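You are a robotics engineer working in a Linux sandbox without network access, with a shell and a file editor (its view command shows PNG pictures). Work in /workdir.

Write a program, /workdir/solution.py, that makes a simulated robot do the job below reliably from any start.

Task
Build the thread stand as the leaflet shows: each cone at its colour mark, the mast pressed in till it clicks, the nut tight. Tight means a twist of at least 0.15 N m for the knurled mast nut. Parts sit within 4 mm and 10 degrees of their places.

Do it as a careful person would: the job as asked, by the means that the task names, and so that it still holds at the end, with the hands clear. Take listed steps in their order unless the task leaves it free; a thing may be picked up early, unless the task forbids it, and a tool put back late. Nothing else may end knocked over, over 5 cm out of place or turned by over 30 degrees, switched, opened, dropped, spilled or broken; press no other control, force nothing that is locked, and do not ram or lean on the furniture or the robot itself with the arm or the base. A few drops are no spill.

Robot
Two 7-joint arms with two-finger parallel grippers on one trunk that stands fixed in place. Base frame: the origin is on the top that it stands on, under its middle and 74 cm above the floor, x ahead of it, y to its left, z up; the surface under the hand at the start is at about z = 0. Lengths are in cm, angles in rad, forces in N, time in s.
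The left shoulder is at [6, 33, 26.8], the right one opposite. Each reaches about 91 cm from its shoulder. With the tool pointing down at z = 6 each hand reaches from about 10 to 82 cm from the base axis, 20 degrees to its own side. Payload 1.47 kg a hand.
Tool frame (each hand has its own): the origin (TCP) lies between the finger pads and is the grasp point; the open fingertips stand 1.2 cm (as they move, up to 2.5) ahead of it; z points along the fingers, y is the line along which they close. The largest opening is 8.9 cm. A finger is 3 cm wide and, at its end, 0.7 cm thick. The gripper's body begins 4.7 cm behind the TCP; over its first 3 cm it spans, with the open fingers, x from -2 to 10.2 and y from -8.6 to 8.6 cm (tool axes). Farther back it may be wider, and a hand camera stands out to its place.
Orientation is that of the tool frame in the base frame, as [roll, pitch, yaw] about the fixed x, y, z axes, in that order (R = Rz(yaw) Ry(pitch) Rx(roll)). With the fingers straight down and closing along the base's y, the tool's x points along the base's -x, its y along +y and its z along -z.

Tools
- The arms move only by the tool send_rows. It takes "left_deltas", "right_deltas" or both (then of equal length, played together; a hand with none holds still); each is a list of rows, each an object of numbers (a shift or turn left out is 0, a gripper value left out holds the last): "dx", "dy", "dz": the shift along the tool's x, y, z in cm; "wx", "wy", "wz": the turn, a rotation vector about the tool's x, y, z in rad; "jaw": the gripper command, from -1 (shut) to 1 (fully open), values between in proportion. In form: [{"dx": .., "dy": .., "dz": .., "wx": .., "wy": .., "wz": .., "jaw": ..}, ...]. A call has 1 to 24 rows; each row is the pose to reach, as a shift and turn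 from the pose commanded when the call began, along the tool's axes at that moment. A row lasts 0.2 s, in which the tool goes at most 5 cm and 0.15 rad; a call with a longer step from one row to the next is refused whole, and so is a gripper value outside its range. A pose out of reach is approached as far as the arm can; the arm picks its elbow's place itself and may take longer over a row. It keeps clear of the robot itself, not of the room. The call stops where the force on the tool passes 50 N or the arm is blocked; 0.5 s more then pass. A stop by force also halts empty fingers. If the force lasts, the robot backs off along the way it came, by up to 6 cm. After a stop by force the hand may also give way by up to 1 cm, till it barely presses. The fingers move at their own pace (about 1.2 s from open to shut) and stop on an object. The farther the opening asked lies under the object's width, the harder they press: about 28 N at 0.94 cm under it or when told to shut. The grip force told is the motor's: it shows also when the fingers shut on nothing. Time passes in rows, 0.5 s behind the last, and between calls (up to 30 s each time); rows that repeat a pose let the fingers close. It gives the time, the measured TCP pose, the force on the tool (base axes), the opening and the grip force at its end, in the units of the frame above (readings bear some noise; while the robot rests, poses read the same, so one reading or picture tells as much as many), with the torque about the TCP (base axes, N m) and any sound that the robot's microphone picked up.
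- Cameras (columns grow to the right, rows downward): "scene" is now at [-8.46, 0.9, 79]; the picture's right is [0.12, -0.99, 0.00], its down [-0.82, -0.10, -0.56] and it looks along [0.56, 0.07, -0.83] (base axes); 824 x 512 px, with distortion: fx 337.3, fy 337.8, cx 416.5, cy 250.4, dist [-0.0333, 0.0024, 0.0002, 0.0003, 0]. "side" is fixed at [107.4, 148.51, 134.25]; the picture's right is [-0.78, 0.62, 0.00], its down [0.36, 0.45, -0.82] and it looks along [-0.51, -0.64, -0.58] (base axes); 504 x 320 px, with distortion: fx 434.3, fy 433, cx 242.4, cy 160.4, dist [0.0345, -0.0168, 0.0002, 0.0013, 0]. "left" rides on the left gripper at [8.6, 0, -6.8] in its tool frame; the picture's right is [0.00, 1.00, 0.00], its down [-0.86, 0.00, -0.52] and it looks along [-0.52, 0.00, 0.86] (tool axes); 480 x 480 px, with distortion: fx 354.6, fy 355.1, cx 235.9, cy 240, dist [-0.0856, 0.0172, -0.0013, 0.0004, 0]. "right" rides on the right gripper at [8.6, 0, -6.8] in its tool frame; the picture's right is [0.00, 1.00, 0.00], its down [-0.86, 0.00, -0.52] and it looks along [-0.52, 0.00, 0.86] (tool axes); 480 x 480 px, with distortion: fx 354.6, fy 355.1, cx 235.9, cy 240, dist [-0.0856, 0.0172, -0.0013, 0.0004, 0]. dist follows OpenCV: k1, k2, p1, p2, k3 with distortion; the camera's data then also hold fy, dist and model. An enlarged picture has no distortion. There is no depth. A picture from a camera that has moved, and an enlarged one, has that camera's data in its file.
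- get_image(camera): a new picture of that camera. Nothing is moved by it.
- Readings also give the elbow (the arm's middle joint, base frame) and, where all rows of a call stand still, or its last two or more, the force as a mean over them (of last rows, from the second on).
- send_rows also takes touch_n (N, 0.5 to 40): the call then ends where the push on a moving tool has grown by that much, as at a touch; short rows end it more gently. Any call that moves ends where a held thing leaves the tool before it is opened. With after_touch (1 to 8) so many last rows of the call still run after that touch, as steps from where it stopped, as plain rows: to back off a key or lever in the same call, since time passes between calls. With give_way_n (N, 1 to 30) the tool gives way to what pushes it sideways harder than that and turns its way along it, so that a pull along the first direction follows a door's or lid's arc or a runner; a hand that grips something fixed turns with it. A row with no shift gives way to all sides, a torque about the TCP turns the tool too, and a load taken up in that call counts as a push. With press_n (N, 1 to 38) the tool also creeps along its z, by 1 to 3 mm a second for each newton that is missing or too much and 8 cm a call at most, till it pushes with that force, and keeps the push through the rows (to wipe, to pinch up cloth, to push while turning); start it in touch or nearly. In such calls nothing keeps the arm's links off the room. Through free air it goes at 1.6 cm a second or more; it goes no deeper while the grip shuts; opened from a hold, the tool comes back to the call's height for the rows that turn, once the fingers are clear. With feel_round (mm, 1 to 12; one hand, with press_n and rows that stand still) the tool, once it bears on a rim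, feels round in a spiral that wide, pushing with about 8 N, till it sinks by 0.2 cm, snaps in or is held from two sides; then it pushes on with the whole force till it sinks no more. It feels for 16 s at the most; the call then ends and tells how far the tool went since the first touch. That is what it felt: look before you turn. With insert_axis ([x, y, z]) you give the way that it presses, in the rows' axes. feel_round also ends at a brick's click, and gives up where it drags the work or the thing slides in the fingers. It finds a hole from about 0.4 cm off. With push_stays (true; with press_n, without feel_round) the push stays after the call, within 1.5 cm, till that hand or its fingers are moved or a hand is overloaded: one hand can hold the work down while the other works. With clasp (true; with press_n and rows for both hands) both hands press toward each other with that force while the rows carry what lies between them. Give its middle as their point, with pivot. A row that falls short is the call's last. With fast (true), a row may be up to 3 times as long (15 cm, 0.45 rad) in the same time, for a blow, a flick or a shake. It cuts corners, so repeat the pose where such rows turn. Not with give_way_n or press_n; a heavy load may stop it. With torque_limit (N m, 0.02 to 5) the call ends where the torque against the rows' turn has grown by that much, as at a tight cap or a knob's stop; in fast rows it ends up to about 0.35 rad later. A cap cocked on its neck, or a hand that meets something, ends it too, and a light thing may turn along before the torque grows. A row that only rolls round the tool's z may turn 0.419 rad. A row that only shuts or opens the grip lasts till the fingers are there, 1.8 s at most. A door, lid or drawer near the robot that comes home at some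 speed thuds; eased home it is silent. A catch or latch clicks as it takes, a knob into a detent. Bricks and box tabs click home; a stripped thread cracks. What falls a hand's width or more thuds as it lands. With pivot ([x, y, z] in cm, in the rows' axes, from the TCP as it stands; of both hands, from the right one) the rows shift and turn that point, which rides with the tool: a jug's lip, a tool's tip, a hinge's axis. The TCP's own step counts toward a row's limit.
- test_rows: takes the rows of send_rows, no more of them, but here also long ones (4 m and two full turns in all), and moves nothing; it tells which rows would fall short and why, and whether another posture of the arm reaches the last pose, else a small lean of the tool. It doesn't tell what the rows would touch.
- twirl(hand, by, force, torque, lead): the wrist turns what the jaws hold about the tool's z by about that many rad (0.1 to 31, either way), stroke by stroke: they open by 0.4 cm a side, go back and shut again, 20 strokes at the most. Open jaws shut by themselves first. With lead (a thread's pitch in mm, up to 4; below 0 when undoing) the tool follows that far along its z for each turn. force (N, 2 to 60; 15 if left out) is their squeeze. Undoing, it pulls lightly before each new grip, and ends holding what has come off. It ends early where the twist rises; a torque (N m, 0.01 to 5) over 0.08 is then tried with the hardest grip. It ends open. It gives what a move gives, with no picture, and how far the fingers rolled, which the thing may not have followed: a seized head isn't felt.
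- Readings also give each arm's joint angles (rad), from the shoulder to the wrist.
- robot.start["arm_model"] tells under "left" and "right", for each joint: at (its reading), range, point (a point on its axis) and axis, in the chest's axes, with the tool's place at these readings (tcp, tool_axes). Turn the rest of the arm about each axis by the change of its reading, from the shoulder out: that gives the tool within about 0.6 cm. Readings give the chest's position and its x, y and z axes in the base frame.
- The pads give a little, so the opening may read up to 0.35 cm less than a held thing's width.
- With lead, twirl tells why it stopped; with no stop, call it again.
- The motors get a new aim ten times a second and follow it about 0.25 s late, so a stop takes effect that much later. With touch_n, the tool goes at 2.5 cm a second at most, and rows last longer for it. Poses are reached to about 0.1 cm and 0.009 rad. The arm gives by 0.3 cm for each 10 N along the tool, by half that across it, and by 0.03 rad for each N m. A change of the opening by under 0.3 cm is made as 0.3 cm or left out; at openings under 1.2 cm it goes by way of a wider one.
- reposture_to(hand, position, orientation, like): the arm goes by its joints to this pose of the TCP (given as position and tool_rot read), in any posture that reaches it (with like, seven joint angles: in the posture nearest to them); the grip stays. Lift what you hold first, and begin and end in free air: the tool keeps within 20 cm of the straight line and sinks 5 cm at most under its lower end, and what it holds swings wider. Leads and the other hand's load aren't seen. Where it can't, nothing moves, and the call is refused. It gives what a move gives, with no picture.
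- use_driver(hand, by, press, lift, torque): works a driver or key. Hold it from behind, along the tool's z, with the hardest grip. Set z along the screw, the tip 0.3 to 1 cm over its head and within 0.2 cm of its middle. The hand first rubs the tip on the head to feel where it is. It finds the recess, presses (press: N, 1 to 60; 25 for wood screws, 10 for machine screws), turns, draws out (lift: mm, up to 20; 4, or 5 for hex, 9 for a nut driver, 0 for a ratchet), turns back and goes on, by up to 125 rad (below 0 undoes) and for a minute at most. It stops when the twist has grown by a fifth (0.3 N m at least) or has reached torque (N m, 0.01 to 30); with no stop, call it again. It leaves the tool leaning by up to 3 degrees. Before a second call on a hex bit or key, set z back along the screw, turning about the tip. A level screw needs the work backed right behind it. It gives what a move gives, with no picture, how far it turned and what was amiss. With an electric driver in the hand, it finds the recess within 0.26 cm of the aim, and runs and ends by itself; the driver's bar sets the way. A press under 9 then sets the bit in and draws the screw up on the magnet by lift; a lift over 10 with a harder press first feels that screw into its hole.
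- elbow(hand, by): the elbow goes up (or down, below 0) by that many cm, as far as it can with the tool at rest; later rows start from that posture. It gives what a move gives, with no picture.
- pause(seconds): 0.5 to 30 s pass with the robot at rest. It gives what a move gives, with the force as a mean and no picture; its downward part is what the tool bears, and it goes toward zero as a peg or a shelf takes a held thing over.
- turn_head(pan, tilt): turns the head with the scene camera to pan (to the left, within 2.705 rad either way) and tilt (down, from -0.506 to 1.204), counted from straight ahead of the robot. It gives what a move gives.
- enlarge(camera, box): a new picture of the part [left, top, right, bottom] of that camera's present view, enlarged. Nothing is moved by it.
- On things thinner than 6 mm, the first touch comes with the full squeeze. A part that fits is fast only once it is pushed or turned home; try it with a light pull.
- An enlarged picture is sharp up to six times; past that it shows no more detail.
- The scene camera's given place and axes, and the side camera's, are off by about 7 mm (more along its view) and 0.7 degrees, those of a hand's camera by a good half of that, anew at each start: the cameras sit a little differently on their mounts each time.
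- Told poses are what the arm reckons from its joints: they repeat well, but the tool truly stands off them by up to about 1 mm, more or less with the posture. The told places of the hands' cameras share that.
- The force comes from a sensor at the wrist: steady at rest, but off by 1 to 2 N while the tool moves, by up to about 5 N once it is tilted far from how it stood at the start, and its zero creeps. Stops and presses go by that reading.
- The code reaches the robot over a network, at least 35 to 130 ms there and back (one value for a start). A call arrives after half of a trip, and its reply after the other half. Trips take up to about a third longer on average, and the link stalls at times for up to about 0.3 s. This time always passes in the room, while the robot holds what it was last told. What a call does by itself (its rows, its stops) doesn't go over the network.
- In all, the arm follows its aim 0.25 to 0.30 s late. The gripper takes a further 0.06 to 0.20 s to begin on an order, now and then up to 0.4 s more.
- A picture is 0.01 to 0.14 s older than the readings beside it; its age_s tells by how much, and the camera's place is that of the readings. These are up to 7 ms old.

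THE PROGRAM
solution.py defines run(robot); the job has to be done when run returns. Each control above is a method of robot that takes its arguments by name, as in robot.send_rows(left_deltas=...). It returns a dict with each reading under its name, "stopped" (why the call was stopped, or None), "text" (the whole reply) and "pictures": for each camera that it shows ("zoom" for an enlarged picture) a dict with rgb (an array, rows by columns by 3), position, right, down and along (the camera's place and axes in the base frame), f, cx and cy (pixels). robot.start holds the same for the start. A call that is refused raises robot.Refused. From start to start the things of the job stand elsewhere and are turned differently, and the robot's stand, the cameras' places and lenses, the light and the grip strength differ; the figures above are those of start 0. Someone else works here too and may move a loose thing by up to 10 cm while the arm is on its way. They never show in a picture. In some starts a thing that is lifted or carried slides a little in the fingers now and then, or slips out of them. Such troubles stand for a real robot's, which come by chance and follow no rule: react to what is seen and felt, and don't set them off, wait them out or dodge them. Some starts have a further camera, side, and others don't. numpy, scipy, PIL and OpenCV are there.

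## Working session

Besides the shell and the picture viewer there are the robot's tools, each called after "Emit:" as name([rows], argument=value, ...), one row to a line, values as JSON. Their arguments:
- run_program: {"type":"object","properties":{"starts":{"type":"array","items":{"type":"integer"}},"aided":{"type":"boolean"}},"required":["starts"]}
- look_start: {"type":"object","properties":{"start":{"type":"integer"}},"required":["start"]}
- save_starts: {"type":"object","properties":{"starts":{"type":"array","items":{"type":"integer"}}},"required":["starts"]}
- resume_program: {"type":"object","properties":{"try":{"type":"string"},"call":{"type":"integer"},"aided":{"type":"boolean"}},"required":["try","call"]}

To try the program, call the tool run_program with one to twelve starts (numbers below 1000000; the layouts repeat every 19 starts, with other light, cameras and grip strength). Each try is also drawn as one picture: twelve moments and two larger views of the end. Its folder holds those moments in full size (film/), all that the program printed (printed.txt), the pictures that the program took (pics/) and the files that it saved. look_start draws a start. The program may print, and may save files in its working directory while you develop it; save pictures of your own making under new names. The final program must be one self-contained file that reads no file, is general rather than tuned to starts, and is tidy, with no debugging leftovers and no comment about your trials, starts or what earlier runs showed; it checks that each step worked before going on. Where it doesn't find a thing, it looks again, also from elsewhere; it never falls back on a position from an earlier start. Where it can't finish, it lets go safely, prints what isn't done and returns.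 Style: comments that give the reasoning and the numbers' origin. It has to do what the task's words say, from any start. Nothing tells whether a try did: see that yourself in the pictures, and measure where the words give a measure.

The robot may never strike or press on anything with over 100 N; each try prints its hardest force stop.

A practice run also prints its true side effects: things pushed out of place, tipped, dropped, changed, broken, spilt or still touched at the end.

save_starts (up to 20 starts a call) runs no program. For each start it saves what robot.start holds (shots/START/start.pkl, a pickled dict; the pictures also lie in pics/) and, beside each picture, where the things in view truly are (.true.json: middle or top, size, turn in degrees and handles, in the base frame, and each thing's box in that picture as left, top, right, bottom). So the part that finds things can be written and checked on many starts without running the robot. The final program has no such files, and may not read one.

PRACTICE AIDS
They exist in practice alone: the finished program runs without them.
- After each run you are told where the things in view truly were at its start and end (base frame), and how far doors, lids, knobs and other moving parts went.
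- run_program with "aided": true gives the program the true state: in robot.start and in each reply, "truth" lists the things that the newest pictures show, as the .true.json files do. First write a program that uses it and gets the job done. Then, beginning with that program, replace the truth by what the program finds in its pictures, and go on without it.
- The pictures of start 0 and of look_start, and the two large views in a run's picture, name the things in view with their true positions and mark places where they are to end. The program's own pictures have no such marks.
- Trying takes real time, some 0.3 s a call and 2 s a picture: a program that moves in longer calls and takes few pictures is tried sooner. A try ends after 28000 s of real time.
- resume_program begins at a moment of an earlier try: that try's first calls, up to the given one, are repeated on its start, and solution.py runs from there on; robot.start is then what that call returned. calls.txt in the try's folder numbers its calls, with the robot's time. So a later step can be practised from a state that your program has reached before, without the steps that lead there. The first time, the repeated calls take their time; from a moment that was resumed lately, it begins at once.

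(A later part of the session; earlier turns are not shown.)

Emit:
run_program(starts=[120,116])

```text
start 120: the program ran to its end; ended at 1623 s after 783 calls; force stops 0; side effects: none; picture: runs/029_start120/film.png
truly, at the start (base frame, cm): thread stand base middle [52.1, -4.7, 1.8], turned 33.0 degrees; spool pin middle [39.9, -47.6, 5.7], turned 91.0 degrees; white cone saucer middle [61.3, -48.8, 1.8], turned 163.0 degrees; black cone holder middle [45.1, -26.1, 2.9], turned 120.0 degrees; red thread cone middle [34.0, 27.0, 5.3], turned -169.0 degrees; spool pin middle [39.7, -41.2, 5.7], turned 91.0 degrees; white cone saucer middle [51.2, -37.9, 1.8], turned 174.0 degrees; black cone holder middle [35.8, -28.0, 2.9], turned 98.0 degrees; yellow thread cone middle [37.4, 19.5, 5.3], turned 87.0 degrees; spool pin middle [39.6, -34.8, 5.7], turned 91.0 degrees; white cone saucer middle [64.3, -29.9, 1.8], turned 14.0 degrees; black cone holder middle [48.9, -53.9, 1.1], turned -179.0 degrees; teal thread cone middle [43.0, 35.7, 5.3], turned 93.0 degrees; spool pin middle [39.4, -28.4, 5.7], turned 91.0 degrees; white cone saucer middle [55.3, -28.1, 1.8], turned 140.0 degrees; black cone holder middle [31.9, -43.5, 1.1], turned -77.0 degrees
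truly, at the end (base frame, cm): thread stand base middle [52.1, -4.6, 1.8], turned 33.0 degrees; spool pin middle [42.7, -10.2, 5.3], turned 111.0 degrees; white cone saucer middle [61.1, 1.8, 2.7], turned -170.0 degrees; black cone holder middle [42.7, -10.2, 4.1], turned 137.0 degrees; red thread cone middle [42.7, -10.2, 6.5], turned 135.0 degrees; spool pin middle [47.9, -6.8, 5.3], turned 123.0 degrees; white cone saucer middle [47.9, -6.8, 2.7], turned -155.0 degrees; black cone holder middle [48.0, -6.8, 4.1], turned 114.0 degrees; yellow thread cone middle [48.0, -6.8, 6.5], turned 45.0 degrees; spool pin middle [55.8, -1.7, 5.3], turned 136.0 degrees; white cone saucer middle [55.8, -1.7, 2.7], turned 47.0 degrees; black cone holder middle [55.8, -1.6, 4.1], turned -152.0 degrees; teal thread cone middle [55.8, -1.7, 6.5], turned 57.0 degrees; spool pin middle [61.1, 1.8, 5.3], turned 123.0 degrees; white cone saucer middle [42.7, -10.3, 2.7], turned 159.0 degrees; black cone holder middle [61.1, 1.8, 4.1], turned 127.0 degrees
Trouble: the saucer is no longer where it was.
Trouble: the left hand met something.
Trouble: the left hand met something.
Trouble: the left hand met something.
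Trouble: the part had to be set down for a new grasp.
Trouble: the nut isn't seen at its place.
Trouble: the nut slipped out of the right hand.
The thread stand is built.

start 116: the program ran to its end; ended at 1226 s after 602 calls; force stops 0; side effects: none; picture: runs/029_start116/film.png
truly, at the start (base frame, cm): thread stand base middle [53.8, -0.8, 1.8], turned 3.0 degrees; spool pin middle [38.7, -47.4, 5.7], turned 92.0 degrees; white cone saucer middle [62.8, -48.3, 1.8], turned 69.0 degrees; black cone holder middle [55.6, -30.8, 2.9], turned -122.0 degrees; red thread cone middle [39.2, 27.8, 5.3], turned 99.0 degrees; spool pin middle [38.5, -41.0, 5.7], turned 92.0 degrees; white cone saucer middle [51.2, -49.8, 1.8], turned -3.0 degrees; black cone holder middle [54.4, -26.1, 2.9], turned -16.0 degrees; yellow thread cone middle [40.4, 6.9, 2.6], turned -176.0 degrees; spool pin middle [38.3, -34.6, 5.7], turned 92.0 degrees; white cone saucer middle [63.0, -26.4, 1.8], turned -135.0 degrees; black cone holder middle [30.7, -49.4, 1.1], turned 90.0 degrees; teal thread cone middle [45.2, 35.4, 5.3], turned 99.0 degrees; spool pin middle [38.1, -28.2, 5.7], turned 92.0 degrees; white cone saucer middle [44.7, -34.3, 1.8], turned -140.0 degrees; black cone holder middle [31.3, -29.5, 1.1], turned -85.0 degrees
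truly, at the end (base frame, cm): thread stand base middle [53.8, -0.8, 1.8], turned 3.0 degrees; spool pin middle [42.8, -0.9, 5.3], turned 139.0 degrees; white cone saucer middle [58.4, 0.0, 2.7], turned 117.0 degrees; black cone holder middle [42.8, -0.9, 4.1], turned -89.0 degrees; red thread cone middle [42.8, -0.9, 6.5], turned 72.0 degrees; spool pin middle [49.1, -0.5, 5.3], turned 139.0 degrees; white cone saucer middle [64.7, 0.4, 2.7], turned 18.0 degrees; black cone holder middle [49.1, -0.4, 4.1], turned 15.0 degrees; yellow thread cone middle [49.1, -0.5, 6.5], turned 103.0 degrees; spool pin middle [58.5, 0.0, 5.3], turned 140.0 degrees; white cone saucer middle [42.8, -0.9, 2.7], turned -101.0 degrees; black cone holder middle [64.7, 0.3, 4.1], turned -43.0 degrees; teal thread cone middle [58.4, 0.0, 6.5], turned 57.0 degrees; spool pin middle [64.8, 0.4, 5.3], turned 136.0 degrees; white cone saucer middle [49.0, -0.5, 2.7], turned -93.0 degrees; black cone holder middle [58.4, 0.1, 4.1], turned -40.0 degrees
The thread stand is built.
```

```bash
cd /workdir; ls runs | tail -4; grep -c leant runs/029*/log.txt; grep -v "aim reset\|confirm" runs/029_start120/log.txt | awk '/^   #/{ if ($0 ~ /leant|blocked|out of reach|heard/) print substr($0,1,260); next} {print substr($0,1,230)}' | grep -n "" | sed -n '1,400p' | grep -B6 -A8 "TROUBLE" | head -150
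```

```text
028_start13
029_start116
029_start120
999_replay
runs/029_start116/log.txt:0
runs/029_start120/log.txt:0
66:   lowered to 3.13 for 3.40 [0.1 0.3 0.1]
67:height saucer [ 0.02 -0.   -0.  ] sup 0.90 0.65 [n25]
68:== checkpoint 7f1 call 224 t 396.3 cpu 82 real 475
69:plan saucer [ 61.34 -48.79   1.8 ] right cost 2.5 direct [0.   0.   2.43 0.   3.14 0.  ]
70:spot saucer [ 61.32 -48.79   1.8 ] [-0.02 -0.    0.  ] sup 0.90 1.00 [n26]
71:grip 4.16 for 5.2 off [-0.2   0.78  0.23]
72:!! TROUBLE the saucer is no longer where it was 
73:== checkpoint 7r1 call 233 t 415.0 cpu 84 real 492
74:follow stand 0.85 [ 0.03 -0.02 -0.   -0.    0.   -0.  ] [n27]
75:restock {'saucer': 1} hints [array([ 60.1 , -39.2 ,   1.68])] traces [array([ 61.32, -48.79,   1.8 ])]
76:  looked round [ 60.1  -39.2    1.68] still missing {} [n28]
77:== checkpoint 7f2 call 249 t 445.8 cpu 96 real 529
78:plan saucer [ 64.39 -29.93   1.8 ] right cost 2.5 direct [0.   0.   2.43 0.   3.14 0.  ]
79:spot saucer [ 64.35 -29.92   1.8 ] [-0.04  0.01  0.  ] sup 0.90 1.00 [n29]
80:grip 5.2 for 5.2 off [-0.09 -0.32  0.23]
--
194:== checkpoint 19f1 call 585 t 1068.3 cpu 163 real 1357
195:plan nut [44.02 11.36  1.3 ] left cost 2.9 direct [ 1.98  0.    1.54 -0.   -2.09 -0.  ]
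196:spot nut [44.02 11.38  1.29] [-0.    0.02 -0.  ] sup 0.61 1.00 [n67]
197:grip 2.53 for 2.56 off [-0.01 -0.02  0.3 ]
198:  slide 0.35 0.70 [11.71  0.11 -9.54  0.   18.22  0.  ]
199:gauge nut load [ 12.16   0.16 -10.03   1.06  18.3    0.39] base [ 0.3  -0.17 -0.04] 0.03 play [ 0.   -0.08] scene [-0.34 -0.08  0.14] sup [0.71 1.   0.99 0.09 0.   0.   0.   0.   0.76 0.19 0.68 0.12] [n68]
200:!! TROUBLE the left hand met something 
201:== checkpoint 19r1 call 603 t 1103.8 cpu 170 real 1399
202:follow stand 0.76 [-0.05  0.01  0.   -0.    0.   -0.  ] [n69]
203:restock {} hints [] traces []
204:== checkpoint 19f2 call 611 t 1110.7 cpu 179 real 1419
205:  slide 0.56 0.55 [-12.08  -0.03  14.26  -0.11   4.58   0.  ]
206:gauge nut load [ 0.03 -0.08  0.32  0.6   0.38  0.12] base [ 0.66  0.3  -0.14] 0.05 play [-0.02 -0.34] scene [-0.21 -0.51  0.32] sup [ 0.65  1.    0.94  0.13 -0.17  0.07 -0.25  0.18  0.82  0.28  0.78  0.36] [n70]
207:!! TROUBLE the left hand met something 
208:== checkpoint 19r2 call 618 t 1128.9 cpu 180 real 1442
209:follow stand 0.76 [-0.07 -0.03 -0.   -0.    0.   -0.  ] [n71]
210:restock {} hints [] traces []
211:== checkpoint 19f3 call 626 t 1135.8 cpu 187 real 1461
212:  slide 0.64 0.61 [-11.35  -0.03  13.6    0.     4.58  -0.  ]
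213:gauge nut load [-0.08 -0.09 -0.14  0.53 -0.31  0.1 ] base [ 0.16  0.31 -0.04] 0.02 play [-0.13 -0.34] scene [ 0.13 -0.13  0.23] sup [ 0.66  1.    0.95  0.13  0.38  0.07 -0.37  0.04  0.83  0.27  0.81  0.36] [n72]
214:!! TROUBLE the left hand met something 
215:== checkpoint 19r3 call 633 t 1154.2 cpu 189 real 1487
216:follow stand 0.76 [-0.02 -0.03 -0.   -0.    0.   -0.  ] [n73]
217:restock {} hints [] traces []
218:== checkpoint 19f4 call 641 t 1161.5 cpu 197 real 1508
219:!! TROUBLE the part had to be set down for a new grasp 
220:== checkpoint 19r4 call 648 t 1188.5 cpu 198 real 1540
221:follow stand 0.76 [ 0. -0. -0. -0.  0. -0.] [n74]
222:restock {'nut': 1} hints [array([41.15, 19.14,  2.46])] traces [array([42.  , 17.  ,  2.48])]
223:  looked round [41.15 19.14  2.46] still missing {} [n75]
224:== checkpoint 19f5 call 662 t 1219.0 cpu 216 real 1582
225:plan nut [41.17 19.18  2.48] left cost 2.5 direct [ 1.83  0.    2.04 -0.   -2.36 -0.  ]
226:spot nut [41.2  19.2   2.48] [0.03 0.02 0.  ] sup 0.67 0.92 [n76]
227:grip 2.53 for 2.56 off [-0.1  -0.33 -0.41]
228:  slide 0.13 0.67 [ -8.2   -0.06  12.51   0.   -16.04  -0.  ]
229:gauge nut load [ -8.02  -0.61  12.56   0.29 -12.3   -0.06] base [ 0.41  0.08 -0.14] 0.04 play [-0.   -0.32] scene [-0.09 -0.06  0.17] sup [0.66 0.92 0.95 0.09 0.   0.   0.   0.   0.83 0.28 0.79 0.37] [n77]
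230:   miss mm [ 0.33 -0.29] [ 0.33 -0.29]
231:   lowered to 18.62 for 18.90 [ 0.8 -0.1 -1.1]
232:   #680 1260.6s l send_ 1 [0. 0. 0.]  p [49.81 -5.74 21.83] F [ 0.7  0.  -0.3] w 3.52 0.1  heard: thud
233:height nut [-0.01 -0.01 -0.07] sup 0.18 0.86 [n78]
234:!! TROUBLE the nut isn't seen at its place 
235:== checkpoint 19r5 call 684 t 1264.4 cpu 220 real 1636
236:follow stand 0.76 [-0.04 -0.01  0.   -0.    0.   -0.  ] [n79]
237:height nut [0.01 0.02 0.58] sup 0.04 0.89 [n80]
238:restock {'nut': 1} hints [array([ 46.41, -22.42,   1.22])] traces [array([51.87, -4.21, 19.9 ])]
239:  looked round [ 46.41 -22.42   1.22] still missing {} [n81]
240:== checkpoint 19f6 call 710 t 1314.8 cpu 244 real 1698
241:plan nut [ 46.31 -22.39   1.29] right cost 2.5 direct [ 1.98  0.    1.54 -0.   -2.09 -0.  ]
242:spot nut [ 46.28 -22.35   1.28] [-0.04  0.04 -0.  ] sup 0.66 1.00 [n82]
243:grip 2.53 for 2.56 off [ 0.12  0.1  -0.29]
244:!! TROUBLE the nut slipped out of the right hand 
245:== checkpoint 19r6 call 720 t 1344.8 cpu 246 real 1722
246:follow stand 0.76 [ 0.  0.  0.  0. -0.  0.] [n83]
247:restock {'nut': 1} hints [array([ 46.73, -22.5 ,   1.21])] traces [array([ 46.27, -22.33,  11.97])]
248:  looked round [ 46.73 -22.5    1.21] still missing {} [n84]
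249:== checkpoint 19f7 call 735 t 1376.2 cpu 269 real 1769
250:plan nut [ 46.62 -22.45   1.28] right cost 2.6 direct [ 1.98  0.    1.54 -0.   -2.09 -0.  ]
251:spot nut [ 46.58 -22.41   1.28] [-0.04  0.05 -0.  ] sup 0.64 1.00 [n85]
252:grip 2.56 for 2.56 off [ 0.5  -0.27 -0.35]
```

```bash
cd /workdir && ls && ls runs | tail -5 && wc -l src/* && cat dev/n.py && cat dev/lg.sh
```

```text
dev
pics
runs
shots
solution.py
src
start0
tmp
027_start36
028_start13
029_start116
029_start120
999_replay
    98 src/a_geometry.py
   173 src/b_shapes.py
   257 src/c_vision.py
   166 src/d_arm.py
   378 src/e_hand.py
   283 src/f_find.py
   235 src/g_plan.py
   307 src/h_track.py
   385 src/i_job.py
  2282 total
import sys,glob,cv2,numpy as np
# usage: n.py run cols size n1 n2.. -> montage of note pictures
d=glob.glob(f'/workdir/runs/{int(sys.argv[1]):03d}_*')[0] if sys.argv[1].isdigit() else sys.argv[1]; cols=int(sys.argv[2]); size=int(sys.argv[3])
ims=[cv2.resize(cv2.imread(f),(size,size),interpolation=cv2.INTER_AREA) for n in sys.argv[4:] for f in sorted(glob.glob(f'{d}/n{int(n):03d}_*.jpg'))]
while len(ims)%cols: ims.append(np.zeros_like(ims[0]))
cv2.imwrite('/workdir/tmp/m.jpg',np.vstack([np.hstack(ims[i:i+cols]) for i in range(0,len(ims),cols)]),[1,92])
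#!/bin/bash
# usage: lg.sh RUN  -> condensed log
f=$(ls /workdir/runs/$(printf %03d $1)_*/log.txt)
for x in $f; do echo "##### $x"; grep -v "aim reset\|confirm" $x | awk '/^   #/{ if ($0 ~ /leant|blocked|out of reach|heard/) print substr($0,1,260); next} {print substr($0,1,200)}'; done
```

```bash
cd /workdir && cat src/h_track.py
```

```text
# ---------------------------------------------------------------------------
# Keeping track of where things are.
# ---------------------------------------------------------------------------

# Large and colourful parts come first, so that they are known when a small one
# is sought among them.
PARTS = Counter({**dict.fromkeys(CONE_COLOURS, 1), "saucer": 4, "holder": 4, "guide": 1, "mast": 1, "nut": 1, "pin": 4})
# The stated errors of the cameras' places (cm) and axes (rad).
HAND_MOUNT, SCENE_MOUNT = np.repeat([0.4, 0.008], 3), np.array([0.7, 0.7, 1.0, 0.012, 0.012, 0.012])
SWEEP = [np.array([x, y, 2.0]) for y in (0, 26, -26, 52, -52) for x in (56, 38)]      # close-ups that cover the table
SEEN = 0.42            # the edge support that confirms a thing where it is expected
IN_SIGHT = 0.25        # the share of its edges that a picture has to show to tell anything


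def enough(thing):
    """The edge support that confirms a loose part. A standing pin mirrors the
    felt and may reach only 0.25, a lying nut with its grooves 0.35, while an
    empty cup or the bare table stays under 0.1."""
    return {("pin", True): 0.17, ("nut", False): 0.27}.get((thing.kind, abs(thing.axis[2]) > 0.9), SEEN)


def corners(centres, half):
    """The corners of boxes round these points."""
    return (np.reshape(centres, (-1, 1, 3)) + CUBE * half).reshape(-1, 3)


def overview(rig):
    """The table in three enlarged pictures, with both arms out of the way."""
    for hand in rig.hands:
        hand.park()
    return [rig.look("scene", rig.scene_mount, corners((48.5, y, 4), (21.5, 28, 4))) for y in (40, 0, -40)]


def close_ups(hand, targets, half=None):
    """Pictures of a hand's camera from several sides; targets are (place, distance)."""
    hand.other.park()
    views = []
    for target, distance in targets:
        try:
            hand.view_from(np.array(target, float), distance, views)
        except Trouble as trouble:
            print(trouble)
        else:
            views.append(hand.look(None if half is None else corners(target, half)))
            views[-1].blockers += [hand.load] if hand.held else []
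    return views


def look_around(rig, place):
    """Three close-ups of a place, by the hand of that side unless it is full."""
    hand = max(rig.hands, key=lambda hand: np.sign(hand.model.shoulder[1]) * place[1] - 25 * bool(hand.held))
    return close_ups(hand, [((place[0] + ahead, place[1], 2), distance)
                            for ahead, distance in ((0, 38), (-5, 32), (5, 32))])


def calibrate_hand(hand, base):
    """Calibrate a hand's camera on the base, seen from five sides, which gives
    its turn, and on its own open fingers, which give its place. Gives the base
    as this hand finds it, and the pictures."""
    hand.set_opening(FULL_OPENING)
    views = close_ups(hand, [(base.middle, distance) for distance in (35, 26, 35, 26, 30)], (11, 11, 0))
    sightings = [sighting for view in views if (sighting := sight(base, view))]
    if len(sightings) >= 3:
        bare = hand.look()
        bare.balls = None
        fingers = [(bare, Thing("fingers", hand.tool))] * 3
        base = base.at(calibrate(sightings, HAND_MOUNT, [1.5, 1.5, 0, 0.002, 0.002, 0.05], fingers) @ base.pose)
        note("calibrated", hand.name, len(sightings), hand.mount * np.repeat([10, 1000], 3), base.middle, support(fingers[0][1], [bare]), [round(support(base, [v])[0], 2) for v in views], draw=([bare], [fingers[0][1]], []))  #DEV
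        if all(support(base, [view])[0] > SURE for view, _, _ in sightings):
            return base, views
    raise Trouble(f"the {hand.name} camera's pictures of the base don't agree")


def find_base(rig):
    """The base in the overview or, failing that, in close-ups across the table."""
    for place in [None] + SWEEP:
        for base in search("base", overview(rig) if place is None else look_around(rig, place)[:1], []):
            return base.at(shifted(base.pose, -base.pose[2, 3] * UP))
    raise Trouble("the base is nowhere to be seen")


def read_marks(base, views):
    """The colour of the mark at each station."""
    def merit(x, colour):
        middle = Shape(colour, marks=[rectangle((2, 0.6), (x, MARK_Y, BASE_TOP))])
        return colouring(Thing("mark", base.pose, middle), views)

    merits = {(x, colour): merit(x, colour) for x in STATIONS for colour in CONE_COLOURS}
    return max(itertools.permutations(CONE_COLOURS),
               key=lambda order: sum(merits[pair] for pair in zip(STATIONS, order)))


def survey(rig):
    """Find the leaflet, the base, the boards and the parts, and on the way
    calibrate all three cameras. Gives the base and the order of its marks."""
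    if not rig.things:
        leaflet = find_leaflet(rig.first_view) or find_leaflet(rig.look("scene", rig.scene_mount))
        if leaflet is None:
            raise Trouble("the leaflet isn't seen, so the arms can't be kept off it")
        rig.things = [leaflet]
        for hand in rig.hands:
            hand.limit_shoulder()
    base = find_base(rig)
    (by_left, from_left), (by_right, from_right) = (calibrate_hand(hand, base) for hand in rig.hands)
    base.pose = between(by_left.pose, by_right.pose, 0.5)
    wide = overview(rig)
    sightings = [sighting for view in wide if (sighting := sight(base, view))]
    if not sightings or np.linalg.norm(by_left.middle - by_right.middle) > 0.5:
        raise Trouble("the cameras don't agree on where the base is")
    calibrate(sightings, SCENE_MOUNT)

    # The boards, as the hands see them, then fix the scene camera far from the base too.
    sightings = [(view, base, base.pose) for view, _, _ in sightings]
    boards, views = [], list(wide)
    for side in (1, -1):
        rough = find_board(wide, side)
        close = look_around(rig, rough.middle if rough else (47, 38 * side))
        board = find_board(close, side) or rough
        views += close
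        boards += [board] if board else []
        sightings += [(view, board, rough.pose) for view in wide if rough and support(board, [view])[1] > 0.3]
    calibrate(sightings, SCENE_MOUNT)
    rig.things = [find_leaflet(rig.first_view) or rig.things[0], base]
    rig.things += boards + [thing for board in boards for thing in furnishings(board, views)]
    for kind, count in PARTS.items():
        add_parts(rig, kind, count, views)
    note("survey scene", rig.scene_mount * np.repeat([10, 1000], 3), "missing", missing(rig), draw=(views, rig.things[1:], []))  #DEV
    return base, read_marks(base, from_left + from_right)


def add_parts(rig, kind, count, views, around=None):
    """Seek so many more parts of a kind. Pins are first sought in their cups."""
    things, wanted = rig.things, len(rig.things) + count

    def try_pin(place):
        pin = Thing("pin", place)
        others = hiders(pin, things)
        pin = refine(pin, views, [0.1, 0.1, 0, 0.02, 0.02, 0], others)
        if (len(things) < wanted and support(pin, views, others)[0] > enough(pin)
                and all(np.linalg.norm(other.middle - pin.middle) > 1 for other in others)):
            things.append(pin)

    for cup in [thing for thing in things if thing.kind == "cup" and kind == "pin"]:
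        try_pin(cup.pose)
    if len(things) < wanted:
        things += [settled(thing, things) for thing in search(kind, views, things, wanted - len(things), around)]
    if len(things) < wanted and kind == "pin" and (place := pin_on_end(views, things)) is not None:
        try_pin(place)


def confirmed(thing, views, things):
    """Whether the pictures show a thing at its place; None if they can't tell."""
    others = hiders(thing, things)
    edges, share = support(refine(thing, views, [0.15, 0.15, 0.05, 0.02, 0.02, 0.02], others), views, others)
    note("   confirm", thing.kind, thing.middle, "%.2f %.2f" % (edges, share))  #DEV
    return edges > enough(thing) if share > IN_SIGHT else None


def follow_stand(stand, views):
    """Find the stand again, up to 12 cm and 40 degrees from where it was."""
    base, guesses = stand[0], []
    view = max(views, key=lambda view: support(base, [view])[1])
    for yaw in np.arange(-0.7, 0.71, 0.05):
        turn = about(base.pose, (0, 0, 0, 0, 0, yaw))
        slid = slide(base.at(turn @ base.pose), view, 12, [thing.at(turn @ thing.pose) for thing in stand[1:]])
        guesses.append(slid.pose)
    scored = []
    for place in guesses + [base.pose]:
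        others = [thing.at(place @ inverse(base.pose) @ thing.pose) for thing in stand[1:]]
        fit = refine(base.at(place), [view], [0.3, 0.3, 0, 0, 0, 0.03], others, (0.3, 0.2, 0.1))
        scored.append((support(fit, [view], others)[0], fit.pose))
    edges, place = max(scored, key=lambda pair: pair[0])
    note("follow stand %.2f" % edges, untwist(inverse(base.pose) @ place), draw=([view], [base.at(place)], []))  #DEV
    if edges < SEEN:
        raise Trouble("the stand is not to be seen where it was, nor near there")
    return place


def missing(rig):
    """The parts that are neither held nor known to be anywhere."""
    return PARTS - Counter(thing.kind for thing in rig.things + [hand.held for hand in rig.hands if hand.held])


def restock(rig, stand, wide, needed):
    """Bring the loose parts up to date: forget those that the overview no
    longer shows, and seek the missing ones from close by. That starts where the
    overview hints at them and goes on to where they were last known. If none of
    the needed kind is left, it ends with a sweep of the whole table."""
    for thing in [thing for thing in rig.things if thing.kind in PARTS and thing not in stand]:
        if confirmed(thing, wide, rig.things) is False:
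            rig.forget(thing)
    hints = [thing.middle for kind, count in missing(rig).items() for thing in search(kind, wide, rig.things, count)]
    places, rig.traces = hints + rig.traces, []
    unfitted = PARTS[needed] - sum(thing.kind == needed for thing in stand)
    note("restock", dict(missing(rig)), "hints", hints, "traces", places[len(hints):])  #DEV
    for number, place in enumerate(places + SWEEP):
        if not missing(rig) or (number >= len(places) and missing(rig)[needed] < max(unfitted, 1)):
            return
        close = look_around(rig, place)
        for kind, count in missing(rig).items():
            add_parts(rig, kind, count, wide + close, np.r_[place[:2], 18])
        note("  looked round", place, "still missing", dict(missing(rig)), draw=(close, [t for t in rig.things if t.kind in PARTS], []))  #DEV


def glance(hand, thing):
    """An enlarged picture of a thing: by the hand's camera if that shows enough
    of it, else by the scene camera; None if neither does."""
    rig = hand.rig
    for camera, mount in ((hand.name, hand.mount), ("scene", rig.scene_mount)):
        view = rig.look(camera, mount, corners(apply(thing.pose, thing.shape.hull), 1.5))
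        if support(thing, [view], hiders(thing, rig.things))[1] > IN_SIGHT:
            return view
    return None


def spot(hand, part):
    """A part's pose, fitted anew to one picture, or None if it isn't about
    where it was. What bears the part gives the depth that one picture lacks."""
    things, view = hand.rig.things, glance(hand, part)
    if view is None:
        return part.pose
    others = hiders(part, things)
    lean = min(0.04, 0.07 / part.shape.radius)       # a long part's is known best, and would upset its ends most
    fits = []
    for guess in (part, slide(part, view, 0.8, others)):
        rough = refine(guess, [view], [0.3, 0.3, 0.05, lean, lean, 0.1], others, (0.2, 0.12, 0.08))
        fits.append(refine(settled(rough, things), [view], [0.3, 0.3, 0, 0, 0, 0.1], others, (0.08, 0.05)))
    seen = max(fits, key=lambda fit: support(fit, [view], others)[0])
    note("spot", part.kind, seen.middle, seen.middle - part.middle, "sup %.2f %.2f" % support(seen, [view], others), draw=([view], [seen], others))  #DEV
    return seen.pose if support(seen, [view], others)[0] > enough(seen) else None


def height_above(part, views, things):
    """How far a part stands above its place on the stand, or None if the
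    pictures don't show it there."""
    others = hiders(part, things)
    fits = [refine(part.at(shifted(part.pose, rise * UP)), views, [0.1, 0.1, 0.2, 0.02, 0.02, 0.02], others)
            for rise in (0, -0.3, 0.3, 0.6, 0.9)]
    # Seen from above, a rise looks much like a shift aside, so the nearer fit is favoured.
    best = max(fits, key=lambda fit: support(fit, views, others)[0] - abs(fit.middle - part.middle) @ [0.4, 0.4, 0.2])
    note("height", part.kind, best.middle - part.middle, "sup %.2f %.2f" % support(best, views, others), draw=(views, [best], others))  #DEV
    return (best.middle - part.middle)[2] if support(best, views, others)[0] > SEEN else None


def find_slide(hand, views, others):
    """Where the load has got to, if it has slid over the pads by up to 1.5 cm
    and 20 degrees. Among equals the least slide is taken."""
    load, pads, guesses = hand.load, hand.tool @ pose(1.2 * UP), []
    for angle in np.arange(-9, 10) * 0.04:
        turned = about(pads, (0, 0, 0, 0, angle, 0)) @ load.pose
        shift, score = best_shift([(view, load.at(turned), others) for view in views], 1.5, pads[:3, [0, 2]].T)
        guesses.append((score - 0.05 * np.linalg.norm(shift) - 0.25 * abs(angle), shifted(turned, shift)))
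    return max(guesses, key=lambda guess: guess[0])[1]


def gauge(hand, base, target, entry, again):
    """Measure how the held part sits in the fingers, and where the base is and
    the pin or mast (target) that the part goes on. The hand's camera and the
    scene camera see them from two sides at once, so the errors of the arm and
    of the cameras' places drop out of the distance between them. entry is the
    point where the part goes in or on; again tells that the part has just been
    measured. Gives the base's pose and that point."""
    rig, load = hand.rig, hand.load
    things = [load, base] + [target] * (target is not base)
    points = np.vstack([corners(entry, 2.5)] + [apply(t.pose, t.shape.hull) for t in things if t is not base])
    views = [hand.look(points), rig.look("scene", rig.scene_mount, points)]
    others = [hiders(thing, rig.things + [load]) for thing in things]
    pads, eyes = hand.tool @ pose(1.2 * UP), [view.eye for view in views]

    # The unknowns: the load's shift and turn (0 to 5), the stand's (6 to 11),
    # the target's play in its hole (12, 13) and the scene camera's shift.
    sigma = np.r_[0.15, 0.08, 0.15, 0.02, 0.04, 0.01, 0.3, 0.3, 0.08, 0, 0, 0.01, 0.04, 0.04, 0.3, 0.3, 0.3]

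    def moves(x):
        whole = about(base.pose, x[6:12])
        return about(pads, x[:6]), whole, shifted(whole, np.r_[x[12:14], 0] * (target is not base))

    def place(x, k):
        camera, i = divmod(k, len(things))
        return shifted(eyes[camera], -camera * x[14:]), moves(x)[i] @ things[i].pose

    x = np.zeros(17)
    x[6:9] = best_shift([(views[0], base, others[1])], 0.6)[0] @ base.pose[:3, :3]
    x[14:] = best_shift([(views[1], thing.at(move @ thing.pose), hidden)
                         for thing, move, hidden in zip(things, moves(x), others)], 0.5, eyes[1][:3, :2].T)[0]
    told = views[1].told
    views[1].told = shifted(told, -x[14:])
    before = load.pose  #DEV
    # So wide a search gains up to 0.06 of edge support by mere chance.
    slid = load.at(find_slide(hand, views, others[0]))
    note("  slide", "%.2f %.2f" % (support(load, views, others[0])[0], support(slid, views, others[0])[0]), untwist(inverse(pads) @ slid.pose @ inverse(before) @ pads) * np.repeat([10, 57.3], 3))  #DEV
    if support(slid, views, others[0])[0] > support(load, views, others[0])[0] + (0.08 if again else 0):
        load.pose = slid.pose
    elif again:
        sigma[:6] /= 4
    x = fit_edges([(view, thing, hidden) for view in views for thing, hidden in zip(things, others)], place, sigma,
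                  (0.25, 0.15, 0.1, 0.06, 0.05), x)
    views[1].told = shifted(told, -x[14:])
    found = [thing.at(move @ thing.pose) for thing, move in zip(things, moves(x))]
    note("gauge", load.kind, "load", untwist(inverse(pads) @ found[0].pose @ inverse(before) @ pads) * np.repeat([10, 57.3], 3), "base", x[6:9] * 10, "%.2f" % np.degrees(x[11]), "play", x[12:14] * 10, "scene", x[14:] * 10, "sup", np.ravel([[support(t, [v], h) for t, h in zip(found, others)] for v in views]), draw=(views, found, [t for t in hiders(base, rig.things) if t not in things]))  #DEV
    for thing, hidden in zip(found, others):
        if support(thing, views, hidden)[0] < SEEN:
            raise Trouble(f"the {thing.name} is not where it should be seen")
    hand.held.pose = inverse(hand.tool) @ found[0].pose
    return found[1].pose, apply(moves(x)[2], entry)
```

```bash
cd /workdir && cat src/i_job.py
```

```text
# ---------------------------------------------------------------------------
# The job.
# ---------------------------------------------------------------------------

# A step brings a part's foot to (x, ROW_Y, seat) in the base's frame. On its
# way down the foot meets the hole or the pin at the height entry, and can't
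# catch any more below rim. on is the number of the stand's piece that takes it.
Step = namedtuple("Step", "kind x seat entry rim on")
PIN_FOOT = MAST_FOOT = 0.8           # the depth of the holes, as felt
PIN_TOP, MAST_TOP = PIN_FOOT + 9, MAST_FOOT + 18.75
GUIDE_FOOT, NUT_FOOT = MAST_FOOT + 16.5, MAST_FOOT + 17.5
THREAD = 0.6           # the nut rests this far above its tight place: six turns of an M6 thread
PITCH_MM = 1.0
TWIST = 0.2            # N m; a third over what counts as tight
TOLERANCE = 0.4        # the task's
# Where the load's foot is held for gauging: (above the entry, aside). A saucer
# and the guide would hide what they go on, and a pin or the mast is measured
# again right over its hole.
GAUGING = {"pin": ((10, 0), (1.2, 0)), "mast": ((9, 0), (1.2, 0)), "saucer": ((4.5, 0),), "guide": ((2.5, 2.5),)}
TRIES = 7              # for any one step


def leaflet_steps(marks):
    steps = [Step("pin", x, PIN_FOOT, BASE_TOP, BASE_TOP, 0) for x in STATIONS]
    for kinds, seat in ((["saucer"] * 4, BASE_TOP), (["holder"] * 4, BASE_TOP + 0.27), (marks, BASE_TOP + 0.27)):
        steps += [Step(kind, x, seat, PIN_TOP, PIN_TOP, 1 + i) for i, (kind, x) in enumerate(zip(kinds, STATIONS))]
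    mast = len(steps) + 1
    return steps + [Step("mast", 0, MAST_FOOT, SOCKET_TOP, SOCKET_TOP, 0),
                    Step("guide", 0, GUIDE_FOOT, MAST_TOP, NUT_FOOT, mast),
                    Step("nut", 0, NUT_FOOT + THREAD, MAST_TOP, MAST_TOP, mast)]


def grip(hand, grasp, stop):
    """Come down on a part and shut the fingers on it. Gives the stop as it was
    made, or None if the part isn't there."""
    rig, part = hand.rig, stop.part
    flat = [thing for thing in rig.things if thing.kind in BEARERS]
    solid = [thing for thing in rig.things if thing.kind not in BEARERS and thing is not part]
    # The jaws open wider where there is room for it.
    openings = [grasp.width + play for play in (2.0, 1.4) if room(stop.tool, grasp.width + play, solid) > 0.6
                and room(stop.tool, grasp.width + play, flat, 0, [0]) > 0.12] + [grasp.width + LEAST_PLAY]
    hand.other.park()
    hand.set_opening(openings[0])
    hand.travel(stop.joints)
    seen = spot(hand, part)
    if seen is None:
        return None
    part.pose = seen
    stop = best_stop(hand, part, grasp, steady=True)
    if stop is None:
        raise Trouble(f"the fingers have no room round the {part.name}")
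    hand.move(stop.hover)
    hand.approach(stop.tool)
    # 1 cm under the part's width the fingers press with their whole force.
    hand.set_opening(max(grasp.width - 1.0, 0))
    note("grip", hand.opening, "for", grasp.width, "off", 10 * (hand.tool[:3, 3] - stop.tool[:3, 3]))  #DEV
    if abs(hand.opening - grasp.width) > 0.4:
        hand.set_opening(openings[0])
        return None
    return stop


def release(hand):
    """Open the fingers, not by much since they may be among things, and go up."""
    hand.held = None
    hand.set_opening(hand.opening + LEAST_PLAY + 0.2)
    hand.withdraw()


def carry_over(hand, *choices):
    """Bring the load over a seat that its grasp suits, or give None. Each choice
    is a list of seats; the first easy one is taken, else the least hard."""
    grasp, best = Grasp(0, inverse(hand.held.pose), hand.held_width), None
    for seats in choices:
        best = best_seat(hand, seats, grasp, best.cost if best else np.inf) or best
        if best and best.cost < EASY:
            break
    if best:
        hand.other.park()
        hand.travel(best.joints)
    return best


def set_down(hand, *choices):
    """Lay the load on the table in one of these ways, if its grasp suits any."""
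    stop = carry_over(hand, *choices)
    if stop is not None:
        if not hand.move(shifted(stop.tool, 0.6 * UP), 0.4, touch_n=4):
            hand.move(shifted(stop.tool, -0.2 * UP), 0.08, touch_n=2.5)
        hand.rig.things.append(settled(stop.part, hand.rig.things))
        if 0.3 < stop.part.axis[2] < 0.9:       # it is meant to fall over, and has to be sought then
            hand.rig.forget(hand.rig.things[-1])
        release(hand)
    return stop is not None


def put_aside(hand):
    """Set the load down at a free spot, where a pin held from above has to
    stand, or else back where it was taken from."""
    load, things = hand.load, hand.rig.things
    upright = [rest for spot in free_spots(load, things) for rest in resting_seats(load, spot, True)]
    if not set_down(hand, *resting_places(load, things), *upright * (load.kind == "pin"), [(0, hand.taken)]):
        raise Trouble(f"there is no place to set the {load.name} down")


def aim_load(hand, place):
    """The tool pose that brings the load to a pose, or to the nearest like one."""
    load = hand.load
    if load.shape.boxes:
        turn = max((place @ alike(load))[:, :3, :3], key=lambda turn: turn[:, 0] @ load.pose[:3, 0])
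    else:
        turn = least_turn(load.axis, place[:3, 2]) @ load.pose[:3, :3]
    return pose(place[:3, 3], turn) @ inverse(hand.held.pose)


def lower(hand, entry, step, end):
    """Lower the load, which hangs just over the entry, till its foot is at the
    height end in the base's frame: slowly past the rim and at the seat, faster
    in between. Where the rim holds it up, a firmer push lets the chamfer lead
    it in; failing that, the hand feels round for the hole."""
    def foot():
        return hand.load.pose[2, 3] - entry[2] + step.entry

    for force in (3, 7):
        for height, pace in ((step.rim - 0.65, 0.1), (end + 0.6, 0.3), (end - 0.3, 0.08)):
            # The force reading errs by 2 N more in the faster stretch.
            if foot() > height + 0.1 and hand.rise(height - foot(), pace, touch_n=force + 2 * (pace > 0.1)):
                break
        note("   lowered to %.2f for %.2f" % (foot(), end), hand.reading("wrist_force"))  #DEV
        if foot() < min(end + 0.5, step.rim - 0.3):
            return
    hand.send([np.zeros(6)] * 4, press_n=6, feel_round=4, insert_axis=(-hand.tool[2, :3]).tolist())
    note("   felt to %.2f" % foot(), hand.reading("wrist_force"))  #DEV
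    if foot() > step.rim - 0.3:
        raise Trouble(f"the {hand.held.name} doesn't find its way in")


class Job:
    def __init__(self, robot):
        self.rig = Rig(robot)
        self.steps = leaflet_steps(CONE_COLOURS)       # till the marks are read
        self.stand = []          # the base, then the parts fitted so far
        self.clicked = self.tight = self.troubled = False
        self.setbacks = 0        # of the load that is held now

    @property
    def step(self):
        return self.steps[min(len(self.stand), len(self.steps)) - 1]

    def placed(self, step):
        return Thing(step.kind, self.stand[0].pose @ pose((step.x, ROW_Y, step.seat)))

    def move_stand(self, place):
        move = shifted(place, -place[2, 3] * UP) @ inverse(self.stand[0].pose)
        for thing in self.stand:
            thing.pose = move @ thing.pose

    def seats(self):
        """The next part's place. The palm may meet the pin's top before a saucer
        or holder is down, so these may be let go to slide the last bit."""
        seat = self.placed(self.step)
        short = ((0.15, 0.4), (0.3, 0.8), (0.6, 1.3)) * (seat.kind in ("saucer", "holder"))
        return [(0, seat)] + [(cost, seat.at(shifted(seat.pose, by * UP))) for cost, by in short]

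    def look_about(self):
        base, marks = survey(self.rig)
        self.stand, self.steps = [base], leaflet_steps(marks)
        if missing(self.rig):
            raise Trouble("not every part has been found yet")

    def fetch(self):
        """Take up the next part, in a grasp that suits its seat."""
        rig, seats = self.rig, self.seats()
        for _ in range(4):
            loose = [thing for thing in rig.things if thing.kind in PARTS and thing not in self.stand]
            parts = [thing for thing in loose if thing.kind == self.step.kind]
            if not parts:
                raise Trouble(f"no loose {seats[0][1].name} is known")
            # One that has fallen on the base would be in the others' way.
            fallen = [part for part in parts if self.stand[0].distance(specks(part)[:, :3]).min() < 0.5]
            plan = plan_next(rig, fallen or parts, seats, loose)
            if plan is None:
                # They may have been misjudged, so they are to be sought anew.
                for part in fallen or parts:
                    rig.forget(part)
                raise Trouble(f"no grasp brings the {parts[0].name} to its place")
            hand, part = plan.hand, plan.pick.part
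            note("plan", part.kind, part.middle, hand.name, "cost %.1f" % plan.cost, "direct" if plan.seats is seats else "detour", untwist(plan.grasp.tool))  #DEV
            stop = grip(hand, plan.grasp, plan.pick)
            if stop is None:
                rig.forget(part)
                raise Trouble(f"the {part.name} is no longer where it was")
            # The fingers centre the part between them.
            hand.held = part.at(shifted(inverse(plan.grasp.tool), undo(hand.tool, stop.tool[:3, 3]) * [1, 0, 1]))
            hand.held_width, hand.taken, self.setbacks = hand.opening, part, 0
            rig.things.remove(part)
            hand.withdraw()
            if plan.seats is seats:
                return hand
            if not set_down(hand, plan.seats):
                put_aside(hand)
        raise Trouble(f"the {seats[0][1].name} can't be got hold of as it has to be")

    def fit_part(self):
        """Fetch the next part, measure it against its place, put it on, and
        see that it has stayed there."""
        step, rig = self.step, self.rig
        hand = next((hand for hand in rig.hands if hand.held), None) or self.fetch()
        stop = carry_over(hand, self.seats()) if hand.held.kind == step.kind and self.setbacks < 3 else None
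        if stop is None:
            put_aside(hand)
            raise Trouble("the part had to be set down for a new grasp")
        base = self.stand[0]
        for again, (above, aside) in enumerate(GAUGING.get(step.kind, ((2.7, 0),))):
            entry = apply(base.pose, (step.x, ROW_Y, step.entry))
            hand.approach(aim_load(hand, pose(entry + above * UP + aside * hand.tool[:3, 1], base.pose[:3, :3])), 1.0)
            place, entry = gauge(hand, base, self.stand[step.on], entry, again)
            self.move_stand(place)
        if aside:
            hand.approach(aim_load(hand, pose(entry + 2 * UP, base.pose[:3, :3])))
        hand.approach(aim_load(hand, pose(entry + 0.35 * UP, base.pose[:3, :3])), 0.3)
        # The arm lands on whole millimetres, so only whole ones can be made good.
        miss = (entry - hand.load.pose[:3, 3]) * [1, 1, 0]
        if abs(miss).max() > 0.06:
            hand.move(shifted(hand.aim, miss.round(1)))
        note("   miss mm", 10 * miss[:2], 10 * (entry - hand.load.pose[:3, 3])[:2])  #DEV
        rig.sounds = ""
        lower(hand, entry, step, stop.part.pose[2, 3])
        release(hand)
        seat = self.placed(step)
        rig.traces.append(seat.middle)
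        view = glance(hand, seat)
        if view is None or not self.admit([view]):
            raise Trouble(f"the {seat.name} isn't seen at its place")

    def admit(self, views):
        """Count the next part as fitted if the pictures show it at its place.
        One that hangs above it is a loose part, to be put on anew."""
        rig, part = self.rig, self.placed(self.step)
        above = height_above(part, views, rig.things)
        if above is None:
            return False
        rig.traces = []
        rig.things.append(part)
        # A nut may be anywhere on its thread.
        if -TOLERANCE - THREAD * (part.kind == "nut") < above < TOLERANCE:
            self.stand.append(part)
            return True
        part.pose = shifted(part.pose, above * UP)
        return False

    def grip_from_above(self, height, widths):
        """Grip the newest part of the stand with an upright hand, its TCP at
        that height of the part. widths are the part's, along its y and its x."""
        rig, part = self.rig, self.stand[-1]
        loose = rig.replace(part, part.at(part.pose))
        try:
            options = [(stop, hand, grasp) for hand in rig.hands for quarter, width in enumerate(widths)
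                       for grasp in [Grasp(0, pose(height * UP, spin(2, quarter * np.pi / 2) @ DOWN), width)]
                       if (stop := best_stop(hand, loose, grasp))]
            if not options:
                raise Trouble(f"no hand gets at the {part.name} from above")
            stop, hand, grasp = min(options, key=lambda option: option[0].cost)
            stop = grip(hand, grasp, stop)
        finally:
            rig.replace(loose, part)
        if stop is None:
            rig.forget(self.stand.pop())
            raise Trouble(f"the {part.name} is no longer where it was put")
        return hand

    def press_mast(self):
        """Press the mast home. It would slide through the fingers, so they hold
        it where the palm comes to bear on its stud."""
        rig, hand = self.rig, self.grip_from_above(14.3, (1.0, 1.8))
        rig.call("pause", seconds=0.6)
        idle, pushed = hand.reading("wrist_force"), np.zeros(6)
        for _ in range(45):
            force = hand.reading("wrist_force") - idle
            # A catch takes 35 N at most, and the robot stops at 50.
            if force[2] > 42 or "snap" in rig.sounds or "click" in rig.sounds:
                break
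            # A step adds 1.5 N. The arm bends aside as it pushes, which would
            # drag the base, so the hand yields to that: 0.015 cm is one newton.
            step = np.r_[np.r_[0.012 * force[:2], -0.12] @ hand.aim[:3, :3], 0, 0, 0]
            pushed += step
            if hand.send([step])["stopped"]:
                break
        hand.send([-0.85 * pushed * (i + 1) / 10 for i in range(10)])
        # Where no click was heard, a light pull tells whether the catch has taken.
        self.clicked = "snap" in rig.sounds or "click" in rig.sounds or hand.rise(1.5, 0.06, touch_n=8)
        note("pressed", force, repr(rig.sounds), self.clicked)  #DEV
        release(hand)
        if not self.clicked:
            raise Trouble("the mast didn't click")

    def tighten_nut(self):
        """Start the nut on its thread under a light push, run it down, and turn
        it till the wrist feels the twist."""
        rig, nut, width = self.rig, self.stand[-1], 2 * SHAPES["nut"].tubes[0].r0
        hand = self.grip_from_above(2.7, (width,))
        # A quarter turn starts it; a wrist that lacks the room goes back first.
        lack = 1.8 - (hand.model.limits[6, 1] - hand.joints[6] * hand.model.signs[6])
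        if lack > 0:
            hand.set_opening(width + LEAST_PLAY)
            hand.move(hand.aim @ pose(turn=spin(2, -lack)))
            hand.set_opening(width - 1.0)
        hand.send([np.r_[0, 0, 0, 0, 0, 0.2 * (i + 1)] for i in range(8)], press_n=4, torque_limit=TWIST)
        rolled, stiff = 0.0, False
        for _ in range(6):
            reply = rig.call("twirl", hand=hand.name, by=12.0, force=15, torque=TWIST, lead=PITCH_MM)
            rolled, stiff = rolled + reply["fingers rolled"], "rose to the torque" in reply["text"]
            if stiff or reply["stopped"]:
                break
        hand.aim = hand.tool
        hand.withdraw()
        home = nut.at(self.stand[0].pose @ pose((0, ROW_Y, NUT_FOOT)))
        points = corners(home.middle, 3)
        views = [hand.look(points), rig.look("scene", rig.scene_mount, points)]
        above = height_above(home, views, [thing for thing in rig.things if thing is not nut])
        note("nut rolled", rolled, stiff, above)  #DEV
        self.tight = stiff and above is not None and above < THREAD / 2
        if not self.tight:
            raise Trouble("the nut isn't down and tight yet")

    def recover(self):
        """After a trouble: get the hands clear, and see how things lie now."""
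        rig = self.rig
        for hand in rig.hands:
            hand.withdraw()
        if not self.stand:
            return
        self.setbacks += 1
        wide = overview(rig)
        self.move_stand(follow_stand(self.stand, wide))
        # A part that slipped out over its place may have dropped right into it.
        seat = self.placed(self.step)
        if seat.kind in missing(rig) and any(np.linalg.norm((trace - seat.middle)[:2]) < 4 for trace in rig.traces):
            self.admit(look_around(rig, seat.middle))
        restock(rig, self.stand, wide, self.step.kind)

    def next_action(self):
        if self.troubled:
            return self.recover
        if not self.stand:
            return self.look_about
        if self.stand[-1].kind == "mast" and not self.clicked:
            return self.press_mast
        if len(self.stand) <= len(self.steps):
            return self.fit_part
        return None if self.tight else self.tighten_nut

    def build(self):
        """Work through the leaflet, with a few tries for each of its steps."""
        tries = Counter()
        while (action := self.next_action()) and tries[action, len(self.stand)] < TRIES:
            tries[action, len(self.stand)] += 1
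            checkpoint(self, f"{len(self.stand)}{action.__name__[0]}{tries[action, len(self.stand)]}")  #DEV
            try:
                action()
                self.troubled = False
            except (Trouble, ValueError) as trouble:       # the latter from a fit that has nothing to go by
                print(f"Trouble: {trouble}.")
                note("!! TROUBLE", trouble, "" if isinstance(trouble, Trouble) else __import__("traceback").format_exc())  #DEV
                self.troubled = True

    def finish(self):
        """Let go of what is still held, clear the hands away, and tell the outcome."""
        for hand in self.rig.hands:
            for action in (hand.withdraw, lambda: hand.held and put_aside(hand), hand.park):
                try:
                    action()
                except Trouble as trouble:
                    print(f"Trouble: {trouble}.")
        left = [Thing(step.kind, pose()).name for step in self.steps[max(len(self.stand) - 1, 0):]]
        left += ["the mast's click"] * (not self.clicked) + ["tightening the nut"] * (not self.tight)
        print("Not done: " + ", ".join(left) + "." if left else "The thread stand is built.")


def run(robot):
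    job = Job(robot)
    job.build()
    job.finish()
```

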